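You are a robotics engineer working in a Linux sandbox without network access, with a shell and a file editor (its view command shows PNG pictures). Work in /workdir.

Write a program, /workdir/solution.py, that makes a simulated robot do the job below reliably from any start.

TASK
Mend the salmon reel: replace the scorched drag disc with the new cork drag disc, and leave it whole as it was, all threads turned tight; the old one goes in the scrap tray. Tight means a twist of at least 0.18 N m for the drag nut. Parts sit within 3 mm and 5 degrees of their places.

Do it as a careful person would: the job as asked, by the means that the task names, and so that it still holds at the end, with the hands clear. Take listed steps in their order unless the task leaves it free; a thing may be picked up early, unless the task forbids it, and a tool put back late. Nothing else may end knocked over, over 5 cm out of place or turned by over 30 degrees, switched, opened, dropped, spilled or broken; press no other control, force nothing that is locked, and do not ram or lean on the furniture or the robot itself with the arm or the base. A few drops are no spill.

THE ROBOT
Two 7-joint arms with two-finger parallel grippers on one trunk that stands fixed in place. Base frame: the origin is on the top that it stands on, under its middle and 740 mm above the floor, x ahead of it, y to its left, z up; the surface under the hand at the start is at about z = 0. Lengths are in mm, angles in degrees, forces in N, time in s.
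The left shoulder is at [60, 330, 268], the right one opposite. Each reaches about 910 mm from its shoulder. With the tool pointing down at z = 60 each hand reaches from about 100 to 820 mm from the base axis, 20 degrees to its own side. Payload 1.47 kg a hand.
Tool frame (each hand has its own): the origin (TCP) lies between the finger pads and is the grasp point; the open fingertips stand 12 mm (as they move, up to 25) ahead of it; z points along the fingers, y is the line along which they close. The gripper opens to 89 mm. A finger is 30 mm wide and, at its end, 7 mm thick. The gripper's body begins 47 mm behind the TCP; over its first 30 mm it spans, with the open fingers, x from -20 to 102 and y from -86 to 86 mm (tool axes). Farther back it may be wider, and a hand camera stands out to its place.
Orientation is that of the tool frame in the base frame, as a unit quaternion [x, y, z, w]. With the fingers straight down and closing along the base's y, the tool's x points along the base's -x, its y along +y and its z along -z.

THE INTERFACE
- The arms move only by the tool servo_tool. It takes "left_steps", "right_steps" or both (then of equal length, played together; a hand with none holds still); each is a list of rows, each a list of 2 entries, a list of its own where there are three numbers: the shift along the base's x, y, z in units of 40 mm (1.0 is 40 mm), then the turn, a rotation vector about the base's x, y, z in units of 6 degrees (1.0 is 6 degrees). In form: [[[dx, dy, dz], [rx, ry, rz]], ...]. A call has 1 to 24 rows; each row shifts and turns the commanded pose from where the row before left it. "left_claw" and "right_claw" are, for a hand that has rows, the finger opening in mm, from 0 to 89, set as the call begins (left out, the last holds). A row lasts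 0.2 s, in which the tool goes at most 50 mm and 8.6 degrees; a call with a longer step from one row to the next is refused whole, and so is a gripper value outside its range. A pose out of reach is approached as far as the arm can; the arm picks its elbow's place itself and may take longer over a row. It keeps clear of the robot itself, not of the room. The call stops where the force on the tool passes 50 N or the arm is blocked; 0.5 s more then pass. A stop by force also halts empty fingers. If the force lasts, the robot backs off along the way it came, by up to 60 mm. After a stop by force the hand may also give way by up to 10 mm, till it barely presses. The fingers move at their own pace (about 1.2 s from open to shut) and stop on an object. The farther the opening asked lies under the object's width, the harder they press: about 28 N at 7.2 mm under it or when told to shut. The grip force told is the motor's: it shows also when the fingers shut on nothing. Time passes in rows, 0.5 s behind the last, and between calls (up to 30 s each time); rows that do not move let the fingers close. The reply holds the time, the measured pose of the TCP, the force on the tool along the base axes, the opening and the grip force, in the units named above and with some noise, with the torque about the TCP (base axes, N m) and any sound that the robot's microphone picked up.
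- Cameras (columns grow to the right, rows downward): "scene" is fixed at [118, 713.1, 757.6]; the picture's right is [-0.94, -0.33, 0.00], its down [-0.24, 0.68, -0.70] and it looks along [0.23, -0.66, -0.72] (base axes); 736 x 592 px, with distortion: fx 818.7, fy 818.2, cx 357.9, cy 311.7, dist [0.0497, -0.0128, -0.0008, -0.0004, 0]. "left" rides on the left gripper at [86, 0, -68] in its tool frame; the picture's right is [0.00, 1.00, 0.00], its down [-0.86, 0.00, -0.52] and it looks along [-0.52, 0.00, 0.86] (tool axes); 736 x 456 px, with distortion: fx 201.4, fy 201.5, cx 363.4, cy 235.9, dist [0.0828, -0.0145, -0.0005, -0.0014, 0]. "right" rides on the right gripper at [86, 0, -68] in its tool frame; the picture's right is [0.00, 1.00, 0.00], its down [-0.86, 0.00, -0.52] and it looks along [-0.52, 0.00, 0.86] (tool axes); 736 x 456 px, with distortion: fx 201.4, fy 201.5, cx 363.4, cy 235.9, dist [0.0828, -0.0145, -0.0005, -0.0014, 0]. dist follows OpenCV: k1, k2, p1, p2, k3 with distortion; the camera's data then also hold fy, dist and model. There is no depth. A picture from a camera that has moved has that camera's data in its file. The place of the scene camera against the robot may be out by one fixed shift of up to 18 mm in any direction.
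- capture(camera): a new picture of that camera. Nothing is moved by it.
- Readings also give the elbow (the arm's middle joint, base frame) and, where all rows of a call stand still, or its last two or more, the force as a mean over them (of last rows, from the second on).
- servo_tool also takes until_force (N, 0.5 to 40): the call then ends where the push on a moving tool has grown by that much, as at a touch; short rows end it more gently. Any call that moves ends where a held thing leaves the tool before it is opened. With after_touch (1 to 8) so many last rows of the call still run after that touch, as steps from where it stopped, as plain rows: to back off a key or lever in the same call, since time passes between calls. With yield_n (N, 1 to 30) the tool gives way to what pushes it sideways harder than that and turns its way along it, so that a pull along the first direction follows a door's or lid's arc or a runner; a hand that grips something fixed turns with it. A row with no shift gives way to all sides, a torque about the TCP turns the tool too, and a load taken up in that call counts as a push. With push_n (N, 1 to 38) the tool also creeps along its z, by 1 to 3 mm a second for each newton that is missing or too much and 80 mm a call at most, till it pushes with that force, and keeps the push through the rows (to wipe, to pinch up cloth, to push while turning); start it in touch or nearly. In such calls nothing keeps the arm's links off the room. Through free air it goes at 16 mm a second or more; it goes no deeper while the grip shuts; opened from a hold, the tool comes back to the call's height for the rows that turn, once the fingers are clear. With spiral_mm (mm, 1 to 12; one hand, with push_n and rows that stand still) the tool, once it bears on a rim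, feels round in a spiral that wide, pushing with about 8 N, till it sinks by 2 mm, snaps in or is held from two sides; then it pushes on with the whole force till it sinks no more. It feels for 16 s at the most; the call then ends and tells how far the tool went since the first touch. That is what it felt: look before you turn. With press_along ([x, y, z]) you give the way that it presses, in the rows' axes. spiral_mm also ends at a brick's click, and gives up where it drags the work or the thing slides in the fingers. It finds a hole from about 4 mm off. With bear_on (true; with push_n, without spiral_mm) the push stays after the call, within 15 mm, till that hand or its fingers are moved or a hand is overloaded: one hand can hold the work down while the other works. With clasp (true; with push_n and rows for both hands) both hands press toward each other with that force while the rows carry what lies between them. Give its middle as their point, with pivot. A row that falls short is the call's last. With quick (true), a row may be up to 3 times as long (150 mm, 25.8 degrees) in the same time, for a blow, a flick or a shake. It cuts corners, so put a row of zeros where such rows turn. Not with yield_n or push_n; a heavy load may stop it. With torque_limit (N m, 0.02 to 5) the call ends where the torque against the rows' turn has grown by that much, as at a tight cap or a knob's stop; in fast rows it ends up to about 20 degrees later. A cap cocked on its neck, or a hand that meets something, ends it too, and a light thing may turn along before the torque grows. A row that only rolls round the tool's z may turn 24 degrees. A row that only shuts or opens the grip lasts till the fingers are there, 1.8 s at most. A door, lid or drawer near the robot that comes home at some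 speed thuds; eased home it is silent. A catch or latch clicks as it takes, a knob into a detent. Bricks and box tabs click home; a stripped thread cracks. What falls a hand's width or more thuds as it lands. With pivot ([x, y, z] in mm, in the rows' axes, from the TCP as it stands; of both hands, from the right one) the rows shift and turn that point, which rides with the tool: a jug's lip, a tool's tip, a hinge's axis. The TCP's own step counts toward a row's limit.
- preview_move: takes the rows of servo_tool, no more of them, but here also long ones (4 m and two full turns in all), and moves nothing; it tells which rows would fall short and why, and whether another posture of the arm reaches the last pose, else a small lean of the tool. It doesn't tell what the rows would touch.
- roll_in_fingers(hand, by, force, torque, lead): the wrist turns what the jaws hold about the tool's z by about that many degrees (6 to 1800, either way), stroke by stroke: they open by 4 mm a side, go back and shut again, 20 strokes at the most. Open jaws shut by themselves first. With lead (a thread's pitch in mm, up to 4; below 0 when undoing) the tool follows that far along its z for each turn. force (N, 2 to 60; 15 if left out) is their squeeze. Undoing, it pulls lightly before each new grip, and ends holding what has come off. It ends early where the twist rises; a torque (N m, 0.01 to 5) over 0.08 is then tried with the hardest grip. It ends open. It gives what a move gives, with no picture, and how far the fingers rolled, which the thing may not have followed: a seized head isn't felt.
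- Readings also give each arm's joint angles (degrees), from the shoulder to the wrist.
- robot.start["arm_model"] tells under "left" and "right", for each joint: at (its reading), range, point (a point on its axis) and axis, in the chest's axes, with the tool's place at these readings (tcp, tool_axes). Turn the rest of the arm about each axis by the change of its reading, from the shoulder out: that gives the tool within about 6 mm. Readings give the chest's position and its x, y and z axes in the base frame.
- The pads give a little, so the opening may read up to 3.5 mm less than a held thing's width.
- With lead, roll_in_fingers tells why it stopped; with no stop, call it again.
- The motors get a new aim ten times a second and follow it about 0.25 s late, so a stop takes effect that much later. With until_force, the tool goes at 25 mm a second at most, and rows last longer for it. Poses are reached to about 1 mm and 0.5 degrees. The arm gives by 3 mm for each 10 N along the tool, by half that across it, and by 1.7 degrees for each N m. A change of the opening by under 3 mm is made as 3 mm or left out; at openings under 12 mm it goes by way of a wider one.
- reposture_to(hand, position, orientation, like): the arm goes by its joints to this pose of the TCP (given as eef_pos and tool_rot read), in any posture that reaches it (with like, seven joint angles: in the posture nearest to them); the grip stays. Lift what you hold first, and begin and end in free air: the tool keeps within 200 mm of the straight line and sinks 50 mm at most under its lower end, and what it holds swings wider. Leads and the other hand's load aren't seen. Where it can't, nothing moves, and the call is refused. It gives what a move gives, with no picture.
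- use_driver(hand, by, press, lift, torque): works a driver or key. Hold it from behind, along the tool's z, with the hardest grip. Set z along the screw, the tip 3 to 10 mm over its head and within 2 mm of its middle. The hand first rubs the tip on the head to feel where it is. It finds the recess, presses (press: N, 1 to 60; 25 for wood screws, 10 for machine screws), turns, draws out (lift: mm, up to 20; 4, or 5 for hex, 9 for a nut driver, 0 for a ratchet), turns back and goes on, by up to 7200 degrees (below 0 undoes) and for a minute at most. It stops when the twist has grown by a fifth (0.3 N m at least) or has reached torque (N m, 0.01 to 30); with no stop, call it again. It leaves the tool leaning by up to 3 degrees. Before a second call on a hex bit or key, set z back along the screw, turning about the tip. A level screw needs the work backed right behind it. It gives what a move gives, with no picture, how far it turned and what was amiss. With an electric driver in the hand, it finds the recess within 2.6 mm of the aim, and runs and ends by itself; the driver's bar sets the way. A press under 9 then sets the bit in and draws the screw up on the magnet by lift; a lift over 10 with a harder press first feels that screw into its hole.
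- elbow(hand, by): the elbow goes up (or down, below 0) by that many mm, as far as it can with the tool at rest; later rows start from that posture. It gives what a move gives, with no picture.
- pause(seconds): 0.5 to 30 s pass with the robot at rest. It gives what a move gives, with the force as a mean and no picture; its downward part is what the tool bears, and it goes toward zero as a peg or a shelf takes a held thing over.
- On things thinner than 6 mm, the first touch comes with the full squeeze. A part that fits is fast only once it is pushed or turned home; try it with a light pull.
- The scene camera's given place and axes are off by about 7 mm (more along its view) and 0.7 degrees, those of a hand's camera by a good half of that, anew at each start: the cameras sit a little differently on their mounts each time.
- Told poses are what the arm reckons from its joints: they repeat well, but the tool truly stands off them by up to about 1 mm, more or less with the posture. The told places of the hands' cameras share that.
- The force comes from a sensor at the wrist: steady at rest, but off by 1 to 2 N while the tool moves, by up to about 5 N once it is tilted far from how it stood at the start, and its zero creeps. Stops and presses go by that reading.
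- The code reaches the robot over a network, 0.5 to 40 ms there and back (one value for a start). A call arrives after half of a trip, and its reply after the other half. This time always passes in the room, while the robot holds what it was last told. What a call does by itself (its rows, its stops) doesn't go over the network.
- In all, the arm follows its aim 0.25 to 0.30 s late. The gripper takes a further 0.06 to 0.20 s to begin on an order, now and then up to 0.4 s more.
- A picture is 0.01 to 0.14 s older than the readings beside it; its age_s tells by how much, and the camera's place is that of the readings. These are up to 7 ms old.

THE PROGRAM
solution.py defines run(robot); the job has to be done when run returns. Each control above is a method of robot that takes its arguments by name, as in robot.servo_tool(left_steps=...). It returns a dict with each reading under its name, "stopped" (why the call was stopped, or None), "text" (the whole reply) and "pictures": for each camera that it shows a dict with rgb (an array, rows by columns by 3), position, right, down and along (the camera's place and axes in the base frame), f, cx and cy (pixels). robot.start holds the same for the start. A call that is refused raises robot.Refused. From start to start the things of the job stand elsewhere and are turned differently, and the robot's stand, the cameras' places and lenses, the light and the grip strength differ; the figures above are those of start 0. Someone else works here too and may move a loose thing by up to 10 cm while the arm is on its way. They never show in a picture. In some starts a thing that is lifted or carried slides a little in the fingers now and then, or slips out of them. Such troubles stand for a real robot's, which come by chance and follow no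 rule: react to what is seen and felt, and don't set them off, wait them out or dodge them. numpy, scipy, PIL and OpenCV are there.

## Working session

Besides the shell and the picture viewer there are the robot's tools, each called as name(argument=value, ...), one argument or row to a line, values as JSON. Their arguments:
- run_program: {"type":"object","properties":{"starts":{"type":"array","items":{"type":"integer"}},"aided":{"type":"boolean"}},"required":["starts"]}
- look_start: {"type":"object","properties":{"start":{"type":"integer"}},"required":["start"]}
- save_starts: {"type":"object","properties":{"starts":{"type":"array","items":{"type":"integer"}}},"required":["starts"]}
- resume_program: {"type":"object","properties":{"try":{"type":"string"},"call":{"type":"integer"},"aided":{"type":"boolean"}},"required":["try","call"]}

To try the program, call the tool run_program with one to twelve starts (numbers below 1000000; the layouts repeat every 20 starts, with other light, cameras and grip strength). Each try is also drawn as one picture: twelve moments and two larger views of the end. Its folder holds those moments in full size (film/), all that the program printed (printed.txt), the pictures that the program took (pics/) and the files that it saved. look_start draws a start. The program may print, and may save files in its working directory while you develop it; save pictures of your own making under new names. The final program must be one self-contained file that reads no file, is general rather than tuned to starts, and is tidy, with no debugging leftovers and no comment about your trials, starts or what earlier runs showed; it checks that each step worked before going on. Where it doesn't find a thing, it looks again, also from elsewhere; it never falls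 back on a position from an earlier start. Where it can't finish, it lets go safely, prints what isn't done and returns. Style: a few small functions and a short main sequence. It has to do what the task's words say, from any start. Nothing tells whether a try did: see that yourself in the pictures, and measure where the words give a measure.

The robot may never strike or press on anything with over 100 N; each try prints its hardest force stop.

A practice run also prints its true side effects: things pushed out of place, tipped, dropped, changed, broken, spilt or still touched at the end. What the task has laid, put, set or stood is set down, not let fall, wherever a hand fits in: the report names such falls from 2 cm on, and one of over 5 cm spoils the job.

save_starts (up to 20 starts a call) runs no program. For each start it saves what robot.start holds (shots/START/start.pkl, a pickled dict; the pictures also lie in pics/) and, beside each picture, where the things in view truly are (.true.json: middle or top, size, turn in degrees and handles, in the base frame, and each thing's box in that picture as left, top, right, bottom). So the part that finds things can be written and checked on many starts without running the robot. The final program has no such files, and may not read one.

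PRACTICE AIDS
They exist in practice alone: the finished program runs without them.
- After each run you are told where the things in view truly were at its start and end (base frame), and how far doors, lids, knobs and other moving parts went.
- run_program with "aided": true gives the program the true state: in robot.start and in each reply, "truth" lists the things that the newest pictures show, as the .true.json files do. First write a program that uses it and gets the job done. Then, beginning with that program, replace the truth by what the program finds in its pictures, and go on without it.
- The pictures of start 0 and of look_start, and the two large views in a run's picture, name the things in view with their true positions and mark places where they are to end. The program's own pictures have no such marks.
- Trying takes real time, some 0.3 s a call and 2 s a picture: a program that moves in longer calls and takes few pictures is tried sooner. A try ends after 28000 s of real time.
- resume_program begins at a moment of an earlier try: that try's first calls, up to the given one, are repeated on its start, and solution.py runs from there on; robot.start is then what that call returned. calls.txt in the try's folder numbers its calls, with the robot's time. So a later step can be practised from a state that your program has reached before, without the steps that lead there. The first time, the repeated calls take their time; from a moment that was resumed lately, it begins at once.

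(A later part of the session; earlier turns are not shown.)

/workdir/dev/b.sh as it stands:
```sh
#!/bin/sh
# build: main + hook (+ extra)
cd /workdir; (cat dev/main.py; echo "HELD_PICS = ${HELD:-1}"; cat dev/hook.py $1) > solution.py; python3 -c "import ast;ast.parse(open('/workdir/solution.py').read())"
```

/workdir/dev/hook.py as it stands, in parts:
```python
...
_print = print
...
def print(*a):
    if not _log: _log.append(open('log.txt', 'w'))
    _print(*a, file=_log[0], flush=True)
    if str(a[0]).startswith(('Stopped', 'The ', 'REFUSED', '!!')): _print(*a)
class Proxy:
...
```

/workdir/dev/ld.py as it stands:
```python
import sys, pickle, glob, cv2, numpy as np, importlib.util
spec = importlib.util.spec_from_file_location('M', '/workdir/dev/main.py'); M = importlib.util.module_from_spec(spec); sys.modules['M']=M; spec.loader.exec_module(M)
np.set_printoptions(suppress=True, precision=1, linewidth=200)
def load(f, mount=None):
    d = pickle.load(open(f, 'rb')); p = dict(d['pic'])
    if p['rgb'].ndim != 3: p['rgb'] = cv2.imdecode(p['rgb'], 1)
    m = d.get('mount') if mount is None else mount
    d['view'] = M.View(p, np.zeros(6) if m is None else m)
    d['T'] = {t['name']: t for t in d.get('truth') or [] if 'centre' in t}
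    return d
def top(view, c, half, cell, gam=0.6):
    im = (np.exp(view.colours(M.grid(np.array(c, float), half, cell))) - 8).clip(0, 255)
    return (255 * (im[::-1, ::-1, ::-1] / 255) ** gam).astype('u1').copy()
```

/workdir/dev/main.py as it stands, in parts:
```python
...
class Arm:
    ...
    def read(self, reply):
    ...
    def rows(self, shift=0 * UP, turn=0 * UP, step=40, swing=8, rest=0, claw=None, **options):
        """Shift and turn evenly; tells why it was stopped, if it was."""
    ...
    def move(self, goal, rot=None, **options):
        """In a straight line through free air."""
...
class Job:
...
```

```bash
cd /workdir && for s in 2 6 9 10; do echo "=== $s"; grep -v TRUTH runs/035_start$s/log.txt | tail -22 | cut -c1-230; done
```

```text
=== 2
160   213 r unscrew/regrip_nut/move            [210.4  50.1 125.4] e[-81.8  -0.2] f[ 0.   0.  -0.4] t0.0 w50.5 j[28, -4, 40, 138, 3, 45, 148] 
161   215 r regrip_nut/close_on/grip           [210.   50.2 125.6] e[-81.3  -0.1] f[-0.7  0.1  0.4] t0.01 w35.7 j[28, -4, 40, 138, 4, 45, 147] 
162   217 r pick_up/take_from_spindle/unscrew  [209.7  49.9 131.3] e[93.7 -0.1] f[-0.1  0.1 -0.5] t0.01 w35.7 j[36, -4, 32, 138, 3, 45, -28] 
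163   219 r take_from_spindle/unscrew/feel     [209.8  50.1 140. ] e[93.5 -0.2] f[ 0.1  0.1 -0.6] t0.0 w35.7 j[36, -5, 32, 138, 4, 47, -28] 
164   220 r _carry2/carry/feel                 [209.8  50.  139.8] e[93.5 -0.2] f[ 0.   0.1 -0.5] t0.01 w35.7 j[36, -5, 32, 138, 4, 47, -28] 
165   220 r carry/follow/move                  [194.3 -18.1 140. ] e[93.6 -0.2] f[ 0.1 -0.1 -0.6] t0.0 w35.7 j[39, -20, 28, 151, 13, 48, -37] 
166   222 r carry/follow/move                  [177.9 -91.1  65.4] e[93.1 -0.1] f[-0.1  0.1 -0.5] t0.01 w35.7 j[42, -23, 26, 169, 18, 34, -42] 
167   223 r carry/follow/move                  [ 162.3 -160.6   65.5] e[89.8  0. ] f[ 0.   0.2 -0.9] t0.01 w35.7 j[46, -45, 21, 181, 22, 44, -44] 
168   224 r carry/follow/lift_elbow            [ 162.3 -160.    66. ] e[89.9 -0. ] f[ 0.1  0.1 -0.4] t0.01 w35.7 j[46, -45, 21, 181, 22, 44, -44] 
      > right hand out of reach, approached as far as the arm can: row 1
169 PIC _put2/put_aside/_carry2 HELD drag nut off [-0.1 -0.7  0.4] tilt 0 w 35.7
170   229 r put_aside/set_down/feel            [ 162.5 -159.5   62.6] e[89.9  0. ] f[ 0.1  0.2 -0.4] t0.0 w35.7 j[45, -44, 24, 181, 24, 43, -46] 
171   230 r _carry2/carry/feel                 [ 162.5 -159.8   64.4] e[89.9  0. ] f[-0.1  0.  -0.7] t0.01 w35.7 j[45, -45, 24, 181, 24, 44, -46] 
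172   231 r carry/follow/move                  [ 163.1 -160.6   64.9] e[89.8 -0. ] f[ 0.   0.1 -0.4] t0.01 w35.7 j[44, -45, 24, 181, 24, 44, -46] 
      > right hand out of reach, approached as far as the arm can: row 1 (row 1: the arm would meet the robot's body; short by 33.0 mm and 0.0 degrees)
173   231 r carry/follow/move                  [ 163.1 -160.5   65. ] e[89.8 -0. ] f[ 0.   0.1 -0.4] t0.01 w35.7 j[44, -45, 24, 181, 24, 44, -46] 
      > right hand out of reach, approached as far as the arm can: row 1 (row 1: the arm would meet the robot's body; short by 34.0 mm and 0.0 degrees)
Stopped: the right hand does not get to [ 245. -269.   65.]. Not done: take off the drag nut; take off the thrust collar; take off the spool; put the scorched disc in the tray; fit the cork disc; put back the spool; put back the t
174   237 r withdraw/feel                      [ 163.1 -160.5   63.9] e[89.8 -0. ] f[ 0.   0.2 -0.4] t0.01 w35.7 j[44, -45, 24, 181, 24, 43, -46] 
175   238 r withdraw/feel                      [ 163.1 -160.5   63.9] e[89.8 -0. ] f[ 0.1  0.4 -0.4] t0.01 w35.7 j[44, -45, 24, 181, 24, 43, -46] 
176   239 r withdraw/let_go/grip               [ 163.1 -160.5   63.9] e[89.8 -0. ] f[ 0.   0.2 -0.3] t0.01 w47.9 j[44, -45, 24, 181, 24, 43, -46] 
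177   240 r withdraw/rise/move                 [ 163.1 -161.2  259.7] e[89.8 -0.1] f[ 0.   0.5 -0.6] t0.0 w47.9 j[38, -62, 13, 155, 12, 86, -46] 
=== 6
161   211 r pick_up/take_from_spindle/unscrew  [159.3  50.1 126.1] e[100.4   0.2] f[-1.9 -2.1 -4.6] t-0.02 w35.6 j[43, -7, 32, 141, 5, 44, -29] 
162   213 r unscrew/regrip_nut/grip            [159.3  50.1 126.1] e[100.6   0.1] f[0.9 0.2 0.3] t0.0 w50.1 j[43, -7, 32, 141, 5, 44, -29] 
163   215 r take_from_spindle/unscrew/regrip_nut [159.6  50.9 127.6] e[-74.9  -0.1] f[ 0.4 -0.1  0.2] t0.01 w50.1 j[27, -9, 48, 141, 9, 45, 143] 
164   216 r unscrew/regrip_nut/lift_elbow      [159.5  50.9 127.8] e[-74.7  -0.1] f[0.5 0.3 0.2] t0.0 w50.1 j[28, -9, 48, 141, 9, 45, 143] 
      > right hand out of reach, approached as far as the arm can: row 1
165   216 r unscrew/regrip_nut/move            [159.3  50.8 125.6] e[-74.6   0. ] f[0.7 0.  0.4] t0.01 w50.1 j[27, -8, 48, 141, 9, 44, 143] 
166   218 r regrip_nut/close_on/grip           [159.3  50.8 125.7] e[-74.6   0. ] f[ 0.7 -0.2  0.9] t0.04 w35.3 j[28, -8, 48, 141, 9, 45, 143] 
167   220 r pick_up/take_from_spindle/unscrew  [160.1  50.2 133.4] e[100.4  -0.1] f[ 0.9 -0.3 -0.2] t0.0 w35.3 j[43, -8, 32, 141, 6, 46, -30] 
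168   222 r take_from_spindle/unscrew/feel     [159.6  50.5 140. ] e[100.1  -0.1] f[ 0.4 -0.3 -0.2] t0.01 w35.3 j[43, -9, 32, 141, 6, 47, -30] 
169   222 r _carry2/carry/feel                 [159.7  50.4 140.7] e[100.2  -0.1] f[ 0.6 -0.4 -0.1] t0.01 w35.3 j[43, -9, 32, 141, 6, 47, -30] 
170   223 r carry/follow/move                  [172.  -17.7 139.4] e[108.   -0.3] f[ 0.6 -0.4  0.2] t0.0 w35.3 j[45, -22, 25, 152, 12, 48, -47] 
171   225 r carry/follow/move                  [186.4 -89.9  68.1] e[114.    0.3] f[0.4 0.  0. ] t0.01 w35.3 j[45, -22, 20, 168, 13, 34, -61] 
172   226 r carry/follow/move                  [ 206.  -193.    64.5] e[114.5  -0.1] f[ 0.6  0.  -0.1] t0.0 w35.3 j[33, -43, 16, 181, 17, 42, -82] 
173   227 r carry/follow/move                  [ 209.5 -199.8   65.5] e[113.8  -0.1] f[ 0.3 -0.1  0.1] t0.0 w35.3 j[27, -45, 24, 181, 25, 44, -88] 
      > right hand out of reach, approached as far as the arm can: row 1 (row 1: the arm would meet the robot's body; short by 31.0 mm and 3.0 degrees)
174   228 r carry/follow/move                  [ 209.4 -199.7   65.5] e[113.8  -0.1] f[0.6 0.2 0.1] t0.0 w35.3 j[27, -45, 24, 181, 24, 44, -88] 
      > right hand out of reach, approached as far as the arm can: row 1 (row 1: the arm would meet the robot's body; short by 36.0 mm and 4.0 degrees)
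Stopped: the right hand does not get to [ 252. -298.   65.]. Not done: take off the drag nut; take off the thrust collar; take off the spool; put the scorched disc in the tray; fit the cork disc; put back the spool; put back the t
175   233 r withdraw/feel                      [ 209.4 -199.7   65.5] e[113.8  -0.1] f[ 0.5  0.  -0.1] t0.0 w35.3 j[27, -45, 24, 181, 24, 44, -88] 
176   234 r withdraw/feel                      [ 209.4 -199.7   65.5] e[113.8  -0.1] f[0.5 0.1 0.1] t0.0 w35.3 j[27, -45, 24, 181, 24, 44, -88] 
177   235 r withdraw/let_go/grip               [ 209.4 -199.7   65.4] e[113.8  -0.1] f[0.6 0.3 0.2] t0.0 w47.6 j[27, -45, 24, 181, 24, 44, -88] 
178   237 r withdraw/rise/move                 [ 208.9 -199.3  259. ] e[113.8  -0.1] f[ 0.5 -0.1  0. ] t0.0 w47.6 j[20, -62, 13, 155, 12, 86, -88] 
=== 9
366   579 r new/locate/grip                    [ 232.7 -426.9  209.9] e[90.2  0.5] f[ 0.5 -0.5 -0.3] t0.01 w69.9 j[-14, -62, -12, 163, -11, 78, -107] 
367   580 r new/locate/look                    [ 232.7 -426.9  209.9] e[90.2  0.5] f[ 0.5 -0.3 -0.4] t-0.01 w69.9 j[-14, -62, -12, 163, -11, 78, -107] 
368 PIC new/locate/look
369   582 r locate/travel/follow               [ 233.3 -427.   209.2] e[-29.9   0.2] f[ 0.2 -0.4 -0.5] t0.0 w69.9 j[-47, -62, 15, 163, 13, 79, -13] 
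370   583 r travel/follow/move                 [ 224.1 -351.   210.3] e[-6.6 12.8] f[ 0.3 -0.5 -0.5] t-0.01 w69.9 j[-34, -58, 20, 158, 14, 90, -19] 
371   584 r travel/follow/lift_elbow           [ 224.1 -351.2  210.3] e[-6.9 12.7] f[ 0.5 -0.1 -0.4] t0.0 w69.9 j[-19, -54, 9, 159, 6, 88, -8] 
      > right hand out of reach, approached as far as the arm can: row 1
372   585 r locate/travel/move                 [ 224.2 -351.    98.5] e[-7.4 13. ] f[ 0.1 -0.5 -0.1] t-0.01 w69.9 j[-17, -45, 12, 174, 9, 64, -7] 
373   586 r new/locate/grip                    [ 224.4 -351.    98.6] e[-7.4 12.9] f[ 0.1 -0.4 -0.1] t-0.01 w69.9 j[-17, -45, 12, 174, 9, 64, -7] 
374   587 r new/locate/look                    [ 224.4 -351.1   98.6] e[-7.4 12.9] f[ 0.2 -0.6 -0.1] t-0.01 w69.9 j[-17, -45, 12, 174, 9, 64, -7] 
375 PIC new/locate/look
   == locate ('thrust collar', np.True_, array([ 220.1, -349.5,    0. ]))
376   588 r pick_up/take/move                  [ 225.8 -349.9   59.4] e[-7.4 12.6] f[ 0.5 -0.4 -0.1] t-0.01 w38.0 j[-17, -36, 13, 177, 10, 52, -6] 
377   591 r pick_up/take/feel                  [ 225.9 -349.9   28.1] e[-7.4 12.8] f[ 0.5 -0.4 -0.1] t0.0 w38.0 j[-17, -26, 14, 178, 10, 40, -6] 
378   592 r pick_up/take/move                  [ 226.1 -350.    29.4] e[-7.4 12.6] f[ 0.1 -0.5  0.1] t-0.01 w38.0 j[-17, -26, 14, 178, 10, 41, -6] 
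379   593 r take/close_on/grip                 [ 226.1 -350.    29.4] e[-7.4 12.6] f[ 0.  -0.5  0.3] t0.0 w22.0 j[-17, -26, 14, 178, 10, 41, -6] 
380   596 r _carry2/carry/feel                 [ 225.3 -350.2   65.7] e[-7.4 12.6] f[ 0.3 -0.1 -0.6] t0.0 w22.0 j[-16, -38, 13, 176, 10, 54, -6] 
381   598 r carry/follow/move                  [ 236.5 -243.4   65.9] e[35.3 12.9] f[ 0.5 -0.4 -0.2] t-0.02 w9.9 j[8, -30, 24, 171, 13, 50, -17] the held thing left the tool; the comman
The thrust collar has slipped out of the fingers.
382   598 r travel/rise/move                   [ 236.4 -243.5   98. ] e[35.2 12.8] f[ 0.6  0.1 -0.5] t-0.02 w9.9 j[9, -37, 22, 169, 12, 59, -18] the held thing left the tool; the comman
Stopped: the right hand does not get to [ 236. -243.  209.]. Not done: put back the thrust collar; screw the drag nut tight.
383   600 r withdraw/rise/move                 [ 236.5 -243.2  260.4] e[35.2 12.8] f[ 0.5 -0.1  0. ] t-0.02 w9.9 j[8, -48, 14, 147, 7, 92, -19] 
=== 10
441   772 r take/close_on/grip                 [ 249.5 -380.3   32.7] e[90.2 -0.1] f[-0.1  0.5  1. ] t-0.01 w34.8 j[10, -36, -43, 181, -44, 35, -79] 
442   774 r _carry2/carry/feel                 [ 249.4 -380.3   69.1] e[90.2 -0.1] f[-0.1  0.6  0.7] t-0.02 w34.8 j[9, -51, -38, 180, -38, 51, -81] 
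443   776 r carry/follow/move                  [ 247.3 -274.6   68.1] e[105.8  -0.1] f[0.4 0.3 0.9] t-0.02 w34.8 j[40, -51, -38, 180, -38, 51, -66] 
444   776 r carry/follow/lift_elbow            [ 247.2 -274.5   68.1] e[106.3  -0.1] f[0.  0.7 0.9] t-0.01 w34.8 j[37, -49, -33, 181, -33, 49, -69] 
      > right hand out of reach, approached as far as the arm can: row 1
445   778 r carry/follow/move                  [ 211.7 -162.9   68.5] e[119.6  -0.1] f[0.2 0.  0.8] t-0.01 w34.8 j[64, -36, -23, 176, -21, 39, -58] 
446   779 r carry/follow/lift_elbow            [ 212.2 -162.4   68.9] e[119.6  -0.1] f[-0.3  0.5  0.6] t-0.02 w34.8 j[52, -34, -7, 176, -6, 37, -68] 
      > right hand out of reach, approached as far as the arm can: row 1
447   781 r carry/follow/move                  [184.9   5.7  68.4] e[116.7   0.1] f[0.2 0.7 0.6] t-0.01 w34.8 j[64, -4, 6, 151, 1, 32, -48] 
448   783 r carry/follow/move                  [171.6  82.1 143.1] e[110.   -0.1] f[-0.1  0.5  0.7] t-0.02 w34.8 j[65, -2, 10, 134, 0, 48, -35] 
449   784 r carry/follow/move                  [162.8 127.7 144.2] e[105.7  -0.1] f[-0.4  0.6  0.9] t-0.02 w34.8 j[66, 6, 11, 124, -1, 50, -27] 
      > right hand out of reach, approached as far as the arm can: row 2 (row 2: the arm would meet the other arm; short by 23.0 mm and 2.0 degrees)
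450   785 r carry/follow/move                  [162.6 129.1 143.8] e[105.7  -0. ] f[-0.2  0.4  0.9] t-0.02 w34.8 j[66, 6, 11, 124, -1, 50, -27] 
      > right hand out of reach, approached as far as the arm can: row 1 (row 1: the arm would meet the other arm; short by 22.0 mm and 2.0 degrees)
Stopped: the right hand does not get to [160. 151. 144.]. Not done: screw the drag nut tight.
451   788 r withdraw/feel                      [163.  129.1 119.6] e[105.7  -0. ] f[-0.2  0.3  0.9] t-0.02 w34.8 j[66, 9, 11, 126, -2, 46, -27] the force on the tool changed by as much
452   789 r withdraw/let_go/grip               [163.  129.1 119.6] e[105.7  -0. ] f[-0.2  0.4  1.2] t-0.01 w47.7 j[66, 9, 11, 126, -2, 46, -27] 
453   790 r withdraw/rise/move                 [162.6 129.3 143.8] e[105.7  -0.1] f[-0.2  0.8  1.2] t-0.02 w47.7 j[66, 6, 12, 124, -1, 50, -27] 
      > right hand out of reach, approached as far as the arm can: row 1 (row 1: the arm would meet the other arm; short by 12.0 mm and 0.0 degrees)
454   791 r withdraw/rise/move                 [162.6 129.2 143.4] e[105.7  -0. ] f[0.  0.6 0.8] t-0.01 w47.7 j[66, 6, 12, 124, -1, 50, -27] 
      > right hand out of reach, approached as far as the arm can: row 1 (row 1: the arm would meet the other arm; short by 39.0 mm and 0.0 degrees)
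The right hand is not clear: Trouble('the right hand does not get to [163. 129. 260.]')
```

```bash
cd /workdir && cat dev/t11.py; ls shots | head -50; python3 - <<'E'
import json,glob,numpy as np
for s in range(20):
    f=glob.glob(f'/workdir/shots/{s}/pics/*scene*.true.json')
    if not f: print(s,'none'); continue
    T=json.load(open(f[0]))
    if isinstance(T,dict): T=T.get('things',T)
    if s==0: print(json.dumps(T)[:2500])
E
```

```text
from ld import *
span=M.span
for run in sorted(glob.glob('/workdir/runs/03[04]_*')):
    f=sorted(glob.glob(run+'/*find_room.pkl'))[0]; d=load(f); reel=M.at(d['T']['reel spool']['centre'],0)
    points,room=M.bare_table(d['view']); base=np.array([60,-330,0.]); out=[]
    for part in 'ncs':
        reach, offset = span(points - base), points - reel
        handy = (reach > 195) & (reach < 520) & (-offset[:, 1] > 140) & (points[:, 0] > 160)
        order = np.argsort(span(offset) + 30 * np.maximum(offset[:, 0] - 90, 0))
        spots=points[order][(handy & (room > 66))[order]]
        if part!='s': spots=spots[span(spots-spots[0])>110]
        out.append((spots[0]-reel)[:2].round().tolist()); room=np.minimum(room,span(points-spots[0])-27)
    print(run[-11:],reel[:2],out)
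0
1
10
11
12
13
14
15
16
17
18
19
2
3
4
5
6
7
8
9
[{"name": "cork drag disc", "centre": [279.0, 315.0, 18.0], "size": [46.0, 46.0, 9.0], "yaw": -116.0, "tilt": 0, "foot_top_z": [13.0, 22.0], "box": [325, 490, 370, 534]}, {"name": "reel spool", "centre": [260.0, 100.0, 64.0], "size": [112.0, 112.0, 47.0], "yaw": -90.0, "tilt": 0, "foot_top_z": [41.0, 88.0], "box": [377, 298, 475, 387]}, {"name": "thrust collar", "centre": [260.0, 100.0, 84.0], "size": [22.0, 22.0, 9.0], "yaw": -90.0, "tilt": 0, "foot_top_z": [80.0, 89.0], "box": [417, 326, 436, 338]}, {"name": "drag nut", "centre": [260.0, 100.0, 101.0], "size": [36.0, 36.0, 23.0], "yaw": -90.0, "tilt": 0, "foot_top_z": [89.0, 112.0], "box": [412, 301, 445, 332]}, {"name": "reel scrap", "top": [330.0, -210.0, 4.0], "size": [114.0, 84.0], "yaw": -90.0}, {"name": "disc rest", "centre": [279.0, 315.0, 7.0], "size": [70.0, 70.0, 13.0], "yaw": -116.0, "tilt": 0, "foot_top_z": [0.0, 13.0], "box": [300, 478, 394, 564]}, {"name": "reel leaflet", "centre": [493.0, 119.0, 133.0], "size": [420.0, 193.0, 265.0], "yaw": -100.0, "tilt": 0, "foot_top_z": [0.0, 265.0], "box": [66, 127, 387, 498]}, {"name": "scrap tray", "centre": [330.0, -210.0, 11.0], "size": [120.0, 90.0, 22.0], "yaw": -90.0, "tilt": 0, "foot_top_z": [0.0, 22.0], "box": [397, 171, 477, 240]}]
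```

```bash
cd /workdir && grep -n "scrap\|set_down" runs/035_start14/log.txt | cut -c1-220 | tail -30; grep -n " l " runs/035_start11/log.txt | tail -42 | cut -c1-200
```

```text
17:      TRUTH scrap tray [ 230. -260.   11.] yaw -90.0 tilt 0
97:   == search ('scrap tray', array([ 230.3, -260. ,    0. ]))
214:177   235 r put_aside/set_down/feel            [ 243.9 -401.5   29.2] e[90.2  0.1] f[-0.5  0.4  1.4] t0.02 w34.7 j[4, -34, -43, 181, -45, 33, -85] the force on the tool changed by as much
215:178   236 r set_down/let_go/grip               [ 243.8 -401.5   29.2] e[90.2  0.1] f[-0.3  0.4  0.6] t0.02 w47.7 j[4, -34, -43, 181, -45, 33, -85] 
249:204   283 r put_aside/set_down/feel            [ 177.7 -485.3   25.4] e[179.8  -0.1] f[-0.4  0.5  0.8] t0.02 w22.0 j[-20, -37, -56, 180, -56, 37, 160] the force on the tool changed by as much
250:205   284 r set_down/let_go/grip               [ 177.7 -485.4   25.4] e[179.8  -0.1] f[-0.5  0.4  0.2] t0.02 w34.1 j[-20, -37, -56, 180, -56, 37, 160] 
280:255   408 r put_aside/set_down/feel            [213.1 -98.9  53.2] e[90.3  0.1] f[-0.6  0.4 -1.7] t0.01 w27.9 j[65, -16, -10, 167, -5, 29, -30] the force on the tool changed by as much
281:256   410 r set_down/let_go/grip               [213.2 -99.9  52.1] e[90.3  0.1] f[-0.9  0.5  0.1] t0.02 w39.7 j[64, -16, -10, 168, -5, 28, -30] 
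296:270 PIC new/scrap/_carry2 HELD scorched disc off [ 0.1  0.1 -0.5] tilt 1 w 45.9
299:271   431 r scrap/rise/move                    [ 230.9 -299.3  115.7] e[90.3  0.1] f[-0.7  0.5 -0.1] t0.01 w45.9 j[44, -77, -41, 178, -41, 79, -48] 
300:272   432 r new/scrap/look                     [ 230.9 -299.3  115.5] e[90.3  0.1] f[-0.6  0.6 -0.2] t0.01 w45.9 j[44, -77, -41, 178, -41, 79, -48] 
301:273 PIC new/scrap/look HELD scorched disc off [ 0.4 -0.4 -0.1] tilt 0 w 45.9
306:276 PIC new/scrap/_carry2 HELD scorched disc off [-0.1  0.4  0.3] tilt 1 w 45.9
308:277   440 r scrap/set_down/feel                [ 231.8 -260.7   36.5] e[89.8  0.1] f[-0.7  0.7 -0.1] t0.02 w45.9 j[61, -58, -67, 180, -67, 58, -29] 
309:278   441 r scrap/set_down/feel                [ 230.8 -260.1   28.9] e[89.8  0. ] f[-0.7  0.5  0.4] t0.03 w45.9 j[62, -55, -69, 180, -69, 55, -28] the force on the tool changed by as much
310:279   443 r set_down/let_go/grip               [ 230.9 -260.2   28.8] e[89.8  0. ] f[-0.7  0.6  0. ] t0.02 w52.1 j[62, -55, -69, 180, -69, 55, -28] 
311:280   444 r scrap/rise/move                    [ 231.2 -260.2  165.6] e[89.7  0.1] f[-0.5  0.7  0.1] t0.02 w52.1 j[65, -78, -37, 169, -36, 87, -32] 
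312:281   445 r new/scrap/look                     [ 231.  -260.1  165.5] e[89.7  0.1] f[-0.8  0.6  0.1] t0.02 w52.1 j[65, -78, -37, 169, -36, 87, -32] 
313:282 PIC new/scrap/look
315:   == scrap (True, array([ 231. , -260.6,    0. ]))
49: 38    46 l search/travel/move                 [269.7 130.2 369.6] e[-0.1 -0.5] f[ 0.2 -0.1  0.1] t-0.01 w88.7 j[45, -36, -1, 126, -1, 90, 44] 
50: 39    47 l new/search/look                    [269.8 130.3 369.8] e[-0.1 -0.5] f[ 0.1 -0.1 -0.2] t-0.01 w88.7 j[45, -36, -1, 126, -1, 90, 44] 
52: 41    48 l travel/follow/move                 [289.8 300.3 369.6] e[-0.1  0.2] f[ 0.1 -0.3 -0.4] t0.01 w88.7 j[40, -50, -17, 131, -13, 98, 27] 
53: 42    49 l search/travel/move                 [289.9 300.2 370.7] e[-0.1 -0.5] f[-0.1 -0.1 -0.1] t-0.01 w88.7 j[40, -51, -17, 131, -14, 98, 27] 
54: 43    50 l new/search/look                    [289.9 300.  370.6] e[-0.1 -0.3] f[-0.1  0.  -0.1] t-0.01 w88.7 j[40, -51, -17, 131, -14, 98, 27] 
57: 45    52 l travel/follow/move                 [320.1 420.5 369.9] e[0.2 0.5] f[ 0.  -0.2 -0.2] t0.0 w88.7 j[38, -50, -32, 125, -24, 100, 12] 
58: 46    53 l travel/follow/lift_elbow           [320.  419.7 370.5] e[0.2 0.5] f[ 0.2 -0.2 -0.1] t-0.01 w88.7 j[6, -40, -15, 126, -10, 93, -6] 
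60: 47    54 l stand_by/travel/move               [319.8 419.6 370.2] e[ 0.2 -0.3] f[ 0.  -0.1 -0.1] t-0.01 w88.7 j[6, -41, -15, 127, -10, 93, -6] 
303:274   418 l locate/travel/follow               [319.8 420.  369.9] e[-104.2   -0.3] f[ 0.2 -0.4 -0.4] t-0.01 w88.7 j[36, -50, -31, 125, -23, 99, -93] 
304:275   419 l travel/follow/move                 [231.6 440.1 370.8] e[-89.8   0.2] f[ 0.3 -0.3 -0.5] t-0.01 w88.7 j[25, -64, -24, 132, -23, 108, -84] 
305:276   421 l travel/follow/lift_elbow           [231.9 440.5 370.8] e[-89.6   0.2] f[ 0.3 -0.3 -0.5] t-0.01 w88.7 j[-24, -52, -4, 134, -4, 99, -117] 
307:277   422 l locate/travel/move                 [231.9 441.5 221.4] e[-90.1  -0.4] f[ 0.3 -0.5 -0.4] t-0.01 w88.7 j[-24, -59, -7, 161, -6, 78, -117] 
308:278   423 l new/locate/grip                    [231.8 441.4 221.3] e[-90.1  -0.4] f[ 0.1 -0.5 -0.5] t-0.01 w70.1 j[-24, -59, -7, 161, -6, 78, -117] 
309:279   424 l new/locate/look                    [231.8 441.4 221.3] e[-90.1  -0.4] f[ 0.2 -0.4 -0.5] t-0.01 w70.1 j[-24, -59, -7, 161, -6, 78, -117] 
311:281   425 l travel/follow/move                 [234.7 440.9 221.4] e[-90.2  -0.1] f[ 0.4 -0.6 -0.5] t-0.01 w70.1 j[-24, -58, -6, 160, -6, 78, -116] 
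312:282   426 l locate/travel/move                 [235.2 440.9 111.9] e[-90.1   0.2] f[ 0.3 -0.4 -0.6] t-0.01 w70.1 j[-26, -51, -8, 176, -8, 55, -116] 
313:283   427 l new/locate/grip                    [235.3 441.  112.2] e[-90.2   0.3] f[ 0.4 -0.2 -0.7] t-0.01 w70.1 j[-26, -51, -8, 176, -8, 55, -116] 
314:284   428 l new/locate/look                    [235.3 441.  112.2] e[-90.2   0.3] f[ 0.4 -0.3 -0.7] t-0.01 w70.1 j[-26, -51, -8, 176, -8, 55, -116] 
317:286   429 l pick_up/take/move                  [234.7 440.4  63.1] e[-89.8   0.2] f[ 0.7 -0.1 -0.8] t-0.01 w62.0 j[-26, -40, -10, 180, -10, 39, -116] 
318:287   432 l pick_up/take/feel                  [234.9 440.4  29.8] e[-89.8   0.4] f[ 0.6  0.  -0.4] t-0.01 w62.0 j[-19, -28, -23, 181, -25, 27, -107] 
319:288   433 l pick_up/take/move                  [234.6 440.5  33. ] e[-89.8   0.3] f[ 0.3 -0.3 -0.5] t-0.01 w62.0 j[-19, -30, -23, 181, -25, 28, -107] 
320:289   434 l take/close_on/grip                 [234.7 440.5  33.1] e[-89.8   0.3] f[ 0.3 -0.4 -0.3] t-0.01 w44.3 j[-19, -30, -23, 181, -25, 28, -107] 
321:290   436 l _carry2/carry/feel                 [234.3 440.3  56.3] e[-89.8   0.4] f[ 0.4 -0.3 -1.1] t0.0 w44.3 j[-19, -39, -22, 180, -23, 38, -108] 
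322:291   437 l carry/follow/move                  [254.8 333.7  55.4] e[-86.8   0.2] f[ 0.3 -0.3 -1. ] t-0.01 w44.3 j[24, -47, -41, 181, -41, 46, -62] 
323:292   438 l carry/follow/lift_elbow            [254.8 333.9  55.5] e[-86.8   0.2] f[ 0.1 -0.3 -0.8] t-0.01 w44.3 j[23, -47, -40, 181, -41, 46, -63] 
325:293   439 l carry/follow/move                  [248.  278.   56.6] e[-89.8   0.4] f[ 0.2 -0.3 -0.7] t-0.01 w44.3 j[39, -46, -38, 181, -39, 46, -50] 
326:294   440 l carry/follow/move                  [227.8 229.9  92.9] e[-93.3   0.4] f[ 0.3 -0.3 -0.8] t-0.01 w44.3 j[50, -55, -28, 179, -28, 56, -43] 
327:295   441 l carry/follow/lift_elbow            [227.7 230.1  92.5] e[-93.2   0.4] f[ 0.2  0.  -0.7] t-0.01 w44.3 j[38, -52, -11, 180, -11, 52, -54] 
329:296   442 l carry/follow/move                  [202.  197.4 128.7] e[-94.6   0.2] f[ 0.5 -0.2 -1. ] t-0.01 w44.3 j[47, -58, -5, 176, -5, 62, -48] 
330:297   443 l carry/follow/move                  [159.5 149.  131.1] e[-90.2   0.2] f[ 0.4 -0.4 -0.9] t-0.01 w44.3 j[57, -53, 5, 174, 5, 60, -33] 
333:299   444 l new/slide_on/move                  [160.8 149.9 129.3] e[-90.    0.2] f[ 0.3 -0.5 -0.6] t0.0 w44.3 j[56, -53, 5, 174, 5, 59, -33] 
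334:300   446 l new/slide_on/feel                  [160.9 149.2 119.5] e[-90.2   0.2] f[-0.1 -0.5 -0.4] t-0.01 w44.3 j[57, -51, 5, 175, 5, 57, -33] the force on the tool changed by as much
335:301   454 l fit/new/slide_on                   [159.8 149.2  53.7] e[-90.1  -0.7] f[ 0.3 -0.2 -0.9] t-0.01 w44.3 j[51, -38, 17, 181, 17, 36, -39] it sank and bears again, or is held from
339:302   455 l fit/let_go/grip                    [159.8 149.2  53.7] e[-90.1  -0.7] f[ 0.5 -0.2 -0.2] t0.0 w57.7 j[51, -38, 17, 181, 18, 36, -39] 
340:303   456 l travel/rise/move                   [160.  149.7 165.2] e[-90.2  -0.9] f[ 0.4 -0.5 -0.3] t-0.01 w57.7 j[49, -59, 12, 170, 11, 68, -39] 
341:304   457 l travel/follow/move                 [159.8 148.7 165.1] e[-90.1   0.3] f[ 0.4 -0.2 -0.5] t-0.01 w57.7 j[48, -57, 13, 169, 11, 68, -39] 
342:305   457 l fit_cork_disc/travel/move          [159.5 149.9 165.1] e[-90.1  -0.2] f[ 0.3 -0.3 -0.6] t-0.02 w57.7 j[48, -58, 12, 169, 11, 68, -39] 
343:306   458 l fit_cork_disc/look                 [159.4 149.9 165. ] e[-90.1  -0.2] f[ 0.2 -0.3 -0.4] t-0.02 w57.7 j[48, -58, 12, 169, 11, 68, -39] 
346:308   460 l travel/rise/move                   [160.  150.2 370.9] e[-90.1  -0.2] f[ 0.8 -0.6 -0.6] t-0.01 w57.7 j[46, -52, 7, 133, 6, 99, -39] 
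347:309   462 l travel/follow/move                 [241.8 261.5 370.3] e[-45.   -0.2] f[ 0.4 -0.3 -0.5] t-0.01 w57.7 j[26, -54, -3, 134, -2, 100, -21] 
348:310   464 l travel/follow/move                 [320.2 420.4 370.9] e[-0.2  0.1] f[ 0.2 -0.3 -0.2] t-0.01 w57.7 j[7, -41, -16, 126, -11, 93, -6] 
349:311   464 l stand_by/travel/move               [319.7 419.2 370. ] e[-0.3  0.3] f[ 0.3 -0.6 -0.5] t-0.01 w57.7 j[8, -41, -16, 126, -11, 93, -6] 
```

```bash
cd /workdir && cat > dev/x7.py <<'E'
def run(robot):
    robot = Proxy(robot); job = Job(robot); arm = job.right
    def swing(d):
        like = np.array(arm.joints) + [0, 0, d, 0, 0, 0, 0]
        _print('before', arm.joints, arm.pos)
        r = robot.reposture_to(hand='right', position=list(arm.pos), orientation=list(arm.rot.as_quat()), like=list(like))
        arm.read(r); _print('after', arm.joints, arm.pos, r['text'][:300])
    arm.rows(rest=1)
    try: swing(-120)
    except Exception as e: _print(repr(e))
    arm.move(np.array([252., -298, 65])); _print(arm.joints)
    arm.move(np.array([240., -330, 30])); _print(arm.joints)
    arm.move(np.array([240., -330, 70])); _print(arm.joints)
    try: swing(-120)
    except Exception as e: _print(repr(e))
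E
dev/b.sh dev/x7.py; sed -n 170,176p runs/035_start6/calls.txt | cut -c1-200
```

```text
170 223.4 s servo_tool
171 224.7 s servo_tool
172 226.0 s servo_tool
173 226.8 s servo_tool
174 227.5 s servo_tool
175 232.9 s servo_tool
176 233.8 s servo_tool
```

resume_program(
  try="035_start6",
  call=173,
  aided=true,
)

```text
start 6: the program crashed; ended at 232 s after 4 calls; force stops 1, the hardest at 59 N; side effects: reel scrap was pushed out of place; reel knob is still touched; reel scrap is still touched; picture: runs/036_start6/film.png
truly, at the start (base frame, mm): cork drag disc middle [193.0, 204.0, 18.0], turned -87.0 degrees; reel spool middle [160.0, 50.0, 64.0], turned -90.0 degrees; thrust collar middle [160.0, 50.0, 84.0], turned -90.0 degrees; drag nut middle [160.0, 50.0, 101.0], turned -90.0 degrees; reel scrap top [230.0, -260.0, 4.0], turned -90.0 degrees; reel leaflet middle [485.0, -56.0, 133.0], turned -99.0 degrees; disc rest middle [193.0, 204.0, 7.0], turned -87.0 degrees; scrap tray middle [230.0, -260.0, 11.0], turned -90.0 degrees
truly, at the end (base frame, mm): cork drag disc middle [193.0, 204.0, 18.0], turned -87.0 degrees; reel spool middle [160.0, 50.0, 65.0], turned -90.0 degrees; thrust collar middle [160.0, 50.0, 85.0], turned -90.0 degrees; drag nut middle [248.0, -326.0, 32.0], turned 40.0 degrees; reel scrap top [228.0, -273.0, 35.0], turned -88.0 degrees; scrap tray middle [229.0, -277.0, 41.0], turned -88.0 degrees; reel leaflet middle [485.0, -56.0, 133.0], turned -99.0 degrees; disc rest middle [193.0, 204.0, 7.0], turned -87.0 degrees
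before [26.7, -45.2, 24.0, 181.1, 24.5, 44.1, -87.8] [ 209.4 -199.7   65.3]
after [58.2, -45.8, -27.9, 180.8, -28.3, 45.1, -55.1] [ 209.6 -199.3   65.6] time: 229.5
left_eef_pos: [319.7, 420.0, 370.2]
left_tool_rot: [1.0, -0.001, 0.001, -0.001]
left_wrist_force: [-0.4, 0.0, -0.3]
left_torque: [0.0, -0.05, -0.01]
left_grip_width: 88.8
left_grasp_force: 0.1
left_joint angles: [-2.0, -39.6, -10.7, 126.9, -6.9, 92.1, -10.6]
left_elbow: [-87.1, 335.1, 52
[43.1, -57.4, -52.7, 179.1, -52.3, 57.8, -71.5]
Traceback (most recent call last):
  File "solution.py", line 816, in run
    arm.move(np.array([240., -330, 30])); _print(arm.joints)
    ~~~~~~~~^^^^^^^^^^^^^^^^^^^^^^^^^^^^
  File "solution.py", line 290, in move
    raise Trouble(f"the {self.side} hand does not get to {goal.round()}")
<run_path>.Trouble: the right hand does not get to [ 240. -330.   30.]
```

```bash
cd /workdir/dev && sed -i 's/reach > 195/reach > 215/; s/03\[04\]_\*/03[045]_*/' t11.py && python3 t11.py; cd ..; python3 - <<'E'
import json,glob,numpy as np
for s in range(20):
    f=glob.glob(f'/workdir/shots/{s}/pics/*scene*.true.json')
    T={t['name']:t for t in json.load(open(f[0]))}
    g=lambda n:(T[n]['centre'][:2] if n in T else None)
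    r=lambda n,sg:(round(np.hypot(g(n)[0]-60,g(n)[1]-330*sg)) if g(n) else None)
    print(s,'reel',g('reel spool'),r('reel spool',1),r('reel spool',-1),'cork',g('cork drag disc'),r('cork drag disc',1),'tray',g('scrap tray'),r('scrap tray',-1),'leaf',g('reel leaflet'),T.get('reel leaflet',{}).get('yaw'),T.get('reel leaflet',{}).get('size'))
E
```

```text
/030_start0 [260. 100.] [[-54.0, -260.0], [15.0, -446.0], [-54.0, -149.0]]
030_start11 [160. 150.] [[108.0, -536.0], [132.0, -446.0], [54.0, -149.0]]
030_start13 [160.   0.] [[79.0, -452.0], [7.0, -518.0], [55.0, -152.0]]
030_start15 [260.   0.] [[-59.0, -150.0], [-14.0, -438.0], [52.0, -150.0]]
/030_start4 [160. -50.] [[33.0, -449.0], [84.0, -527.0], [72.0, -149.0]]
/030_start7 [210.   0.] [[30.0, -451.0], [-36.0, -517.0], [48.0, -151.0]]
/034_start1 [260. 100.] [[-60.0, -151.0], [-51.0, -244.0], [51.0, -151.0]]
034_start10 [160. 150.] [[107.0, -539.0], [125.0, -446.0], [47.0, -152.0]]
034_start12 [260.   0.] [[-59.0, -153.0], [-11.0, -438.0], [52.0, -153.0]]
034_start14 [160.  50.] [[87.0, -486.0], [153.0, -174.0], [45.0, -153.0]]
034_start15 [260.   0.] [[-65.0, -151.0], [-11.0, -439.0], [49.0, -151.0]]
034_start17 [210.   0.] [[29.0, -450.0], [-37.0, -516.0], [53.0, -150.0]]
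/034_start2 [210.  50.] [[55.0, -449.0], [4.0, -530.0], [52.0, -149.0]]
/034_start3 [260.   0.] [[56.0, -151.0], [-13.0, -439.0], [-61.0, -148.0]]
/034_start5 [210.  50.] [[55.0, -452.0], [4.0, -533.0], [49.0, -152.0]]
/034_start6 [160.  50.] [[88.0, -487.0], [160.0, -427.0], [46.0, -151.0]]
/034_start8 [210. -50.] [[-1.0, -443.0], [89.0, -467.0], [53.0, -149.0]]
/034_start9 [260.   0.] [[53.0, -151.0], [-10.0, -439.0], [-58.0, -148.0]]
/035_start1 [260. 100.] [[-64.0, -148.0], [-52.0, -241.0], [50.0, -151.0]]
035_start10 [160. 150.] [[107.0, -540.0], [122.0, -447.0], [53.0, -150.0]]
035_start11 [160. 150.] [[107.0, -539.0], [122.0, -446.0], [53.0, -149.0]]
035_start14 [160.  50.] [[89.0, -482.0], [158.0, -182.0], [53.0, -149.0]]
035_start15 [260.   0.] [[-61.0, -150.0], [-10.0, -441.0], [50.0, -150.0]]
035_start16 [210.  50.] [[55.0, -450.0], [4.0, -531.0], [52.0, -150.0]]
/035_start2 [210.  50.] [[54.0, -450.0], [3.0, -531.0], [45.0, -150.0]]
/035_start3 [260.   0.] [[-60.0, -148.0], [-9.0, -439.0], [51.0, -151.0]]
/035_start5 [210.  50.] [[56.0, -450.0], [5.0, -531.0], [50.0, -147.0]]
/035_start6 [160.  50.] [[88.0, -484.0], [163.0, -424.0], [46.0, -151.0]]
/035_start8 [210. -50.] [[-1.0, -443.0], [89.0, -467.0], [53.0, -149.0]]
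/035_start9 [260.   0.] [[-53.0, -152.0], [-11.0, -440.0], [58.0, -149.0]]Traceback (most recent call last):
  File "<stdin>", line 4, in <module>
TypeError: string indices must be integers, not 'str'
```

```bash
cd /workdir; python3 - <<'E'
import json,glob,numpy as np
for s in range(20):
    f=glob.glob(f'/workdir/shots/{s}/pics/*scene*.true.json')
    T=json.load(open(f[0]))
    if isinstance(T,dict): T=[v for v in T.values() if isinstance(v,list)][0]
    T={t['name']:t for t in T}
    g=lambda n:(T[n]['centre'][:2] if n in T else None)
    r=lambda n,sg:(round(np.hypot(g(n)[0]-60,g(n)[1]-330*sg)) if g(n) else None)
    L=T.get('reel leaflet'); foot=None
    if L:
        a=np.radians(L['yaw']); u=np.array([np.cos(a),np.sin(a)]); n=np.array([u[1],-u[0]]); n*=-np.sign(n[0])
        foot=[(np.array(L['centre'][:2])+n*L['size'][1]/2+k*u*210).round().tolist() for k in (1,-1)]
    print(s,'reel',g('reel spool'),r('reel spool',1),r('reel spool',-1),'cork',g('cork drag disc'),r('cork drag disc',1),'tray',r('scrap tray',-1),'leaf foot',foot)
E
```

```text
0 reel [260.0, 100.0] 305 474 cork [279.0, 315.0] 220 tray 295 leaf foot [[361.0, -71.0], [434.0, 343.0]]
1 reel [260.0, 100.0] 305 474 cork [180.0, 285.0] 128 tray 295 leaf foot [[400.0, -173.0], [487.0, 237.0]]
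2 reel [210.0, 50.0] 318 409 cork [187.0, 292.0] 133 tray 231 leaf foot [[390.0, -151.0], [390.0, 269.0]]
3 reel [260.0, 0.0] 386 386 cork [114.0, 107.0] 229 tray 271 leaf foot [[531.0, -234.0], [444.0, 176.0]]
4 reel [160.0, -50.0] 393 297 cork [118.0, 171.0] 169 tray 173 leaf foot [[384.0, -233.0], [318.0, 182.0]]
5 reel [210.0, 50.0] 318 409 cork [97.0, 211.0] 125 tray 231 leaf foot [[406.0, -49.0], [442.0, 370.0]]
6 reel [160.0, 50.0] 297 393 cork [193.0, 204.0] 183 tray 184 leaf foot [[357.0, -248.0], [423.0, 167.0]]
7 reel [210.0, 0.0] 362 362 cork [65.0, 188.0] 142 tray 221 leaf foot [[361.0, -127.0], [477.0, 276.0]]
8 reel [210.0, -50.0] 409 318 cork [231.0, 158.0] 243 tray 222 leaf foot [[415.0, -167.0], [349.0, 248.0]]
9 reel [260.0, 0.0] 386 386 cork [190.0, 267.0] 144 tray 271 leaf foot [[471.0, -218.0], [420.0, 199.0]]
10 reel [160.0, 150.0] 206 490 cork [215.0, 408.0] 174 tray 240 leaf foot [[420.0, -97.0], [347.0, 317.0]]
11 reel [160.0, 150.0] 206 490 cork [235.0, 441.0] 207 tray 240 leaf foot [[306.0, 4.0], [299.0, 424.0]]
12 reel [260.0, 0.0] 386 386 cork [193.0, 263.0] 149 tray 271 leaf foot [[430.0, -73.0], [510.0, 340.0]]
13 reel [160.0, 0.0] 345 345 cork [78.0, 217.0] 114 tray 171 leaf foot [[423.0, -327.0], [357.0, 88.0]]
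14 reel [160.0, 50.0] 297 393 cork [134.0, 201.0] 149 tray 184 leaf foot [[287.0, -30.0], [431.0, 364.0]]
15 reel [260.0, 0.0] 386 386 cork [256.0, 280.0] 202 tray 271 leaf foot [[424.0, -322.0], [475.0, 95.0]]
16 reel [210.0, 50.0] 318 409 cork [216.0, 323.0] 156 tray 231 leaf foot [[446.0, -254.0], [417.0, 165.0]]
17 reel [210.0, 0.0] 362 362 cork [167.0, 272.0] 122 tray 221 leaf foot [[373.0, -178.0], [467.0, 231.0]]
18 reel [210.0, 0.0] 362 362 cork [178.0, 285.0] 126 tray 221 leaf foot [[361.0, -145.0], [310.0, 272.0]]
19 reel [210.0, 150.0] 234 503 cork [201.0, 325.0] 141 tray 278 leaf foot [[435.0, -150.0], [420.0, 270.0]]
```

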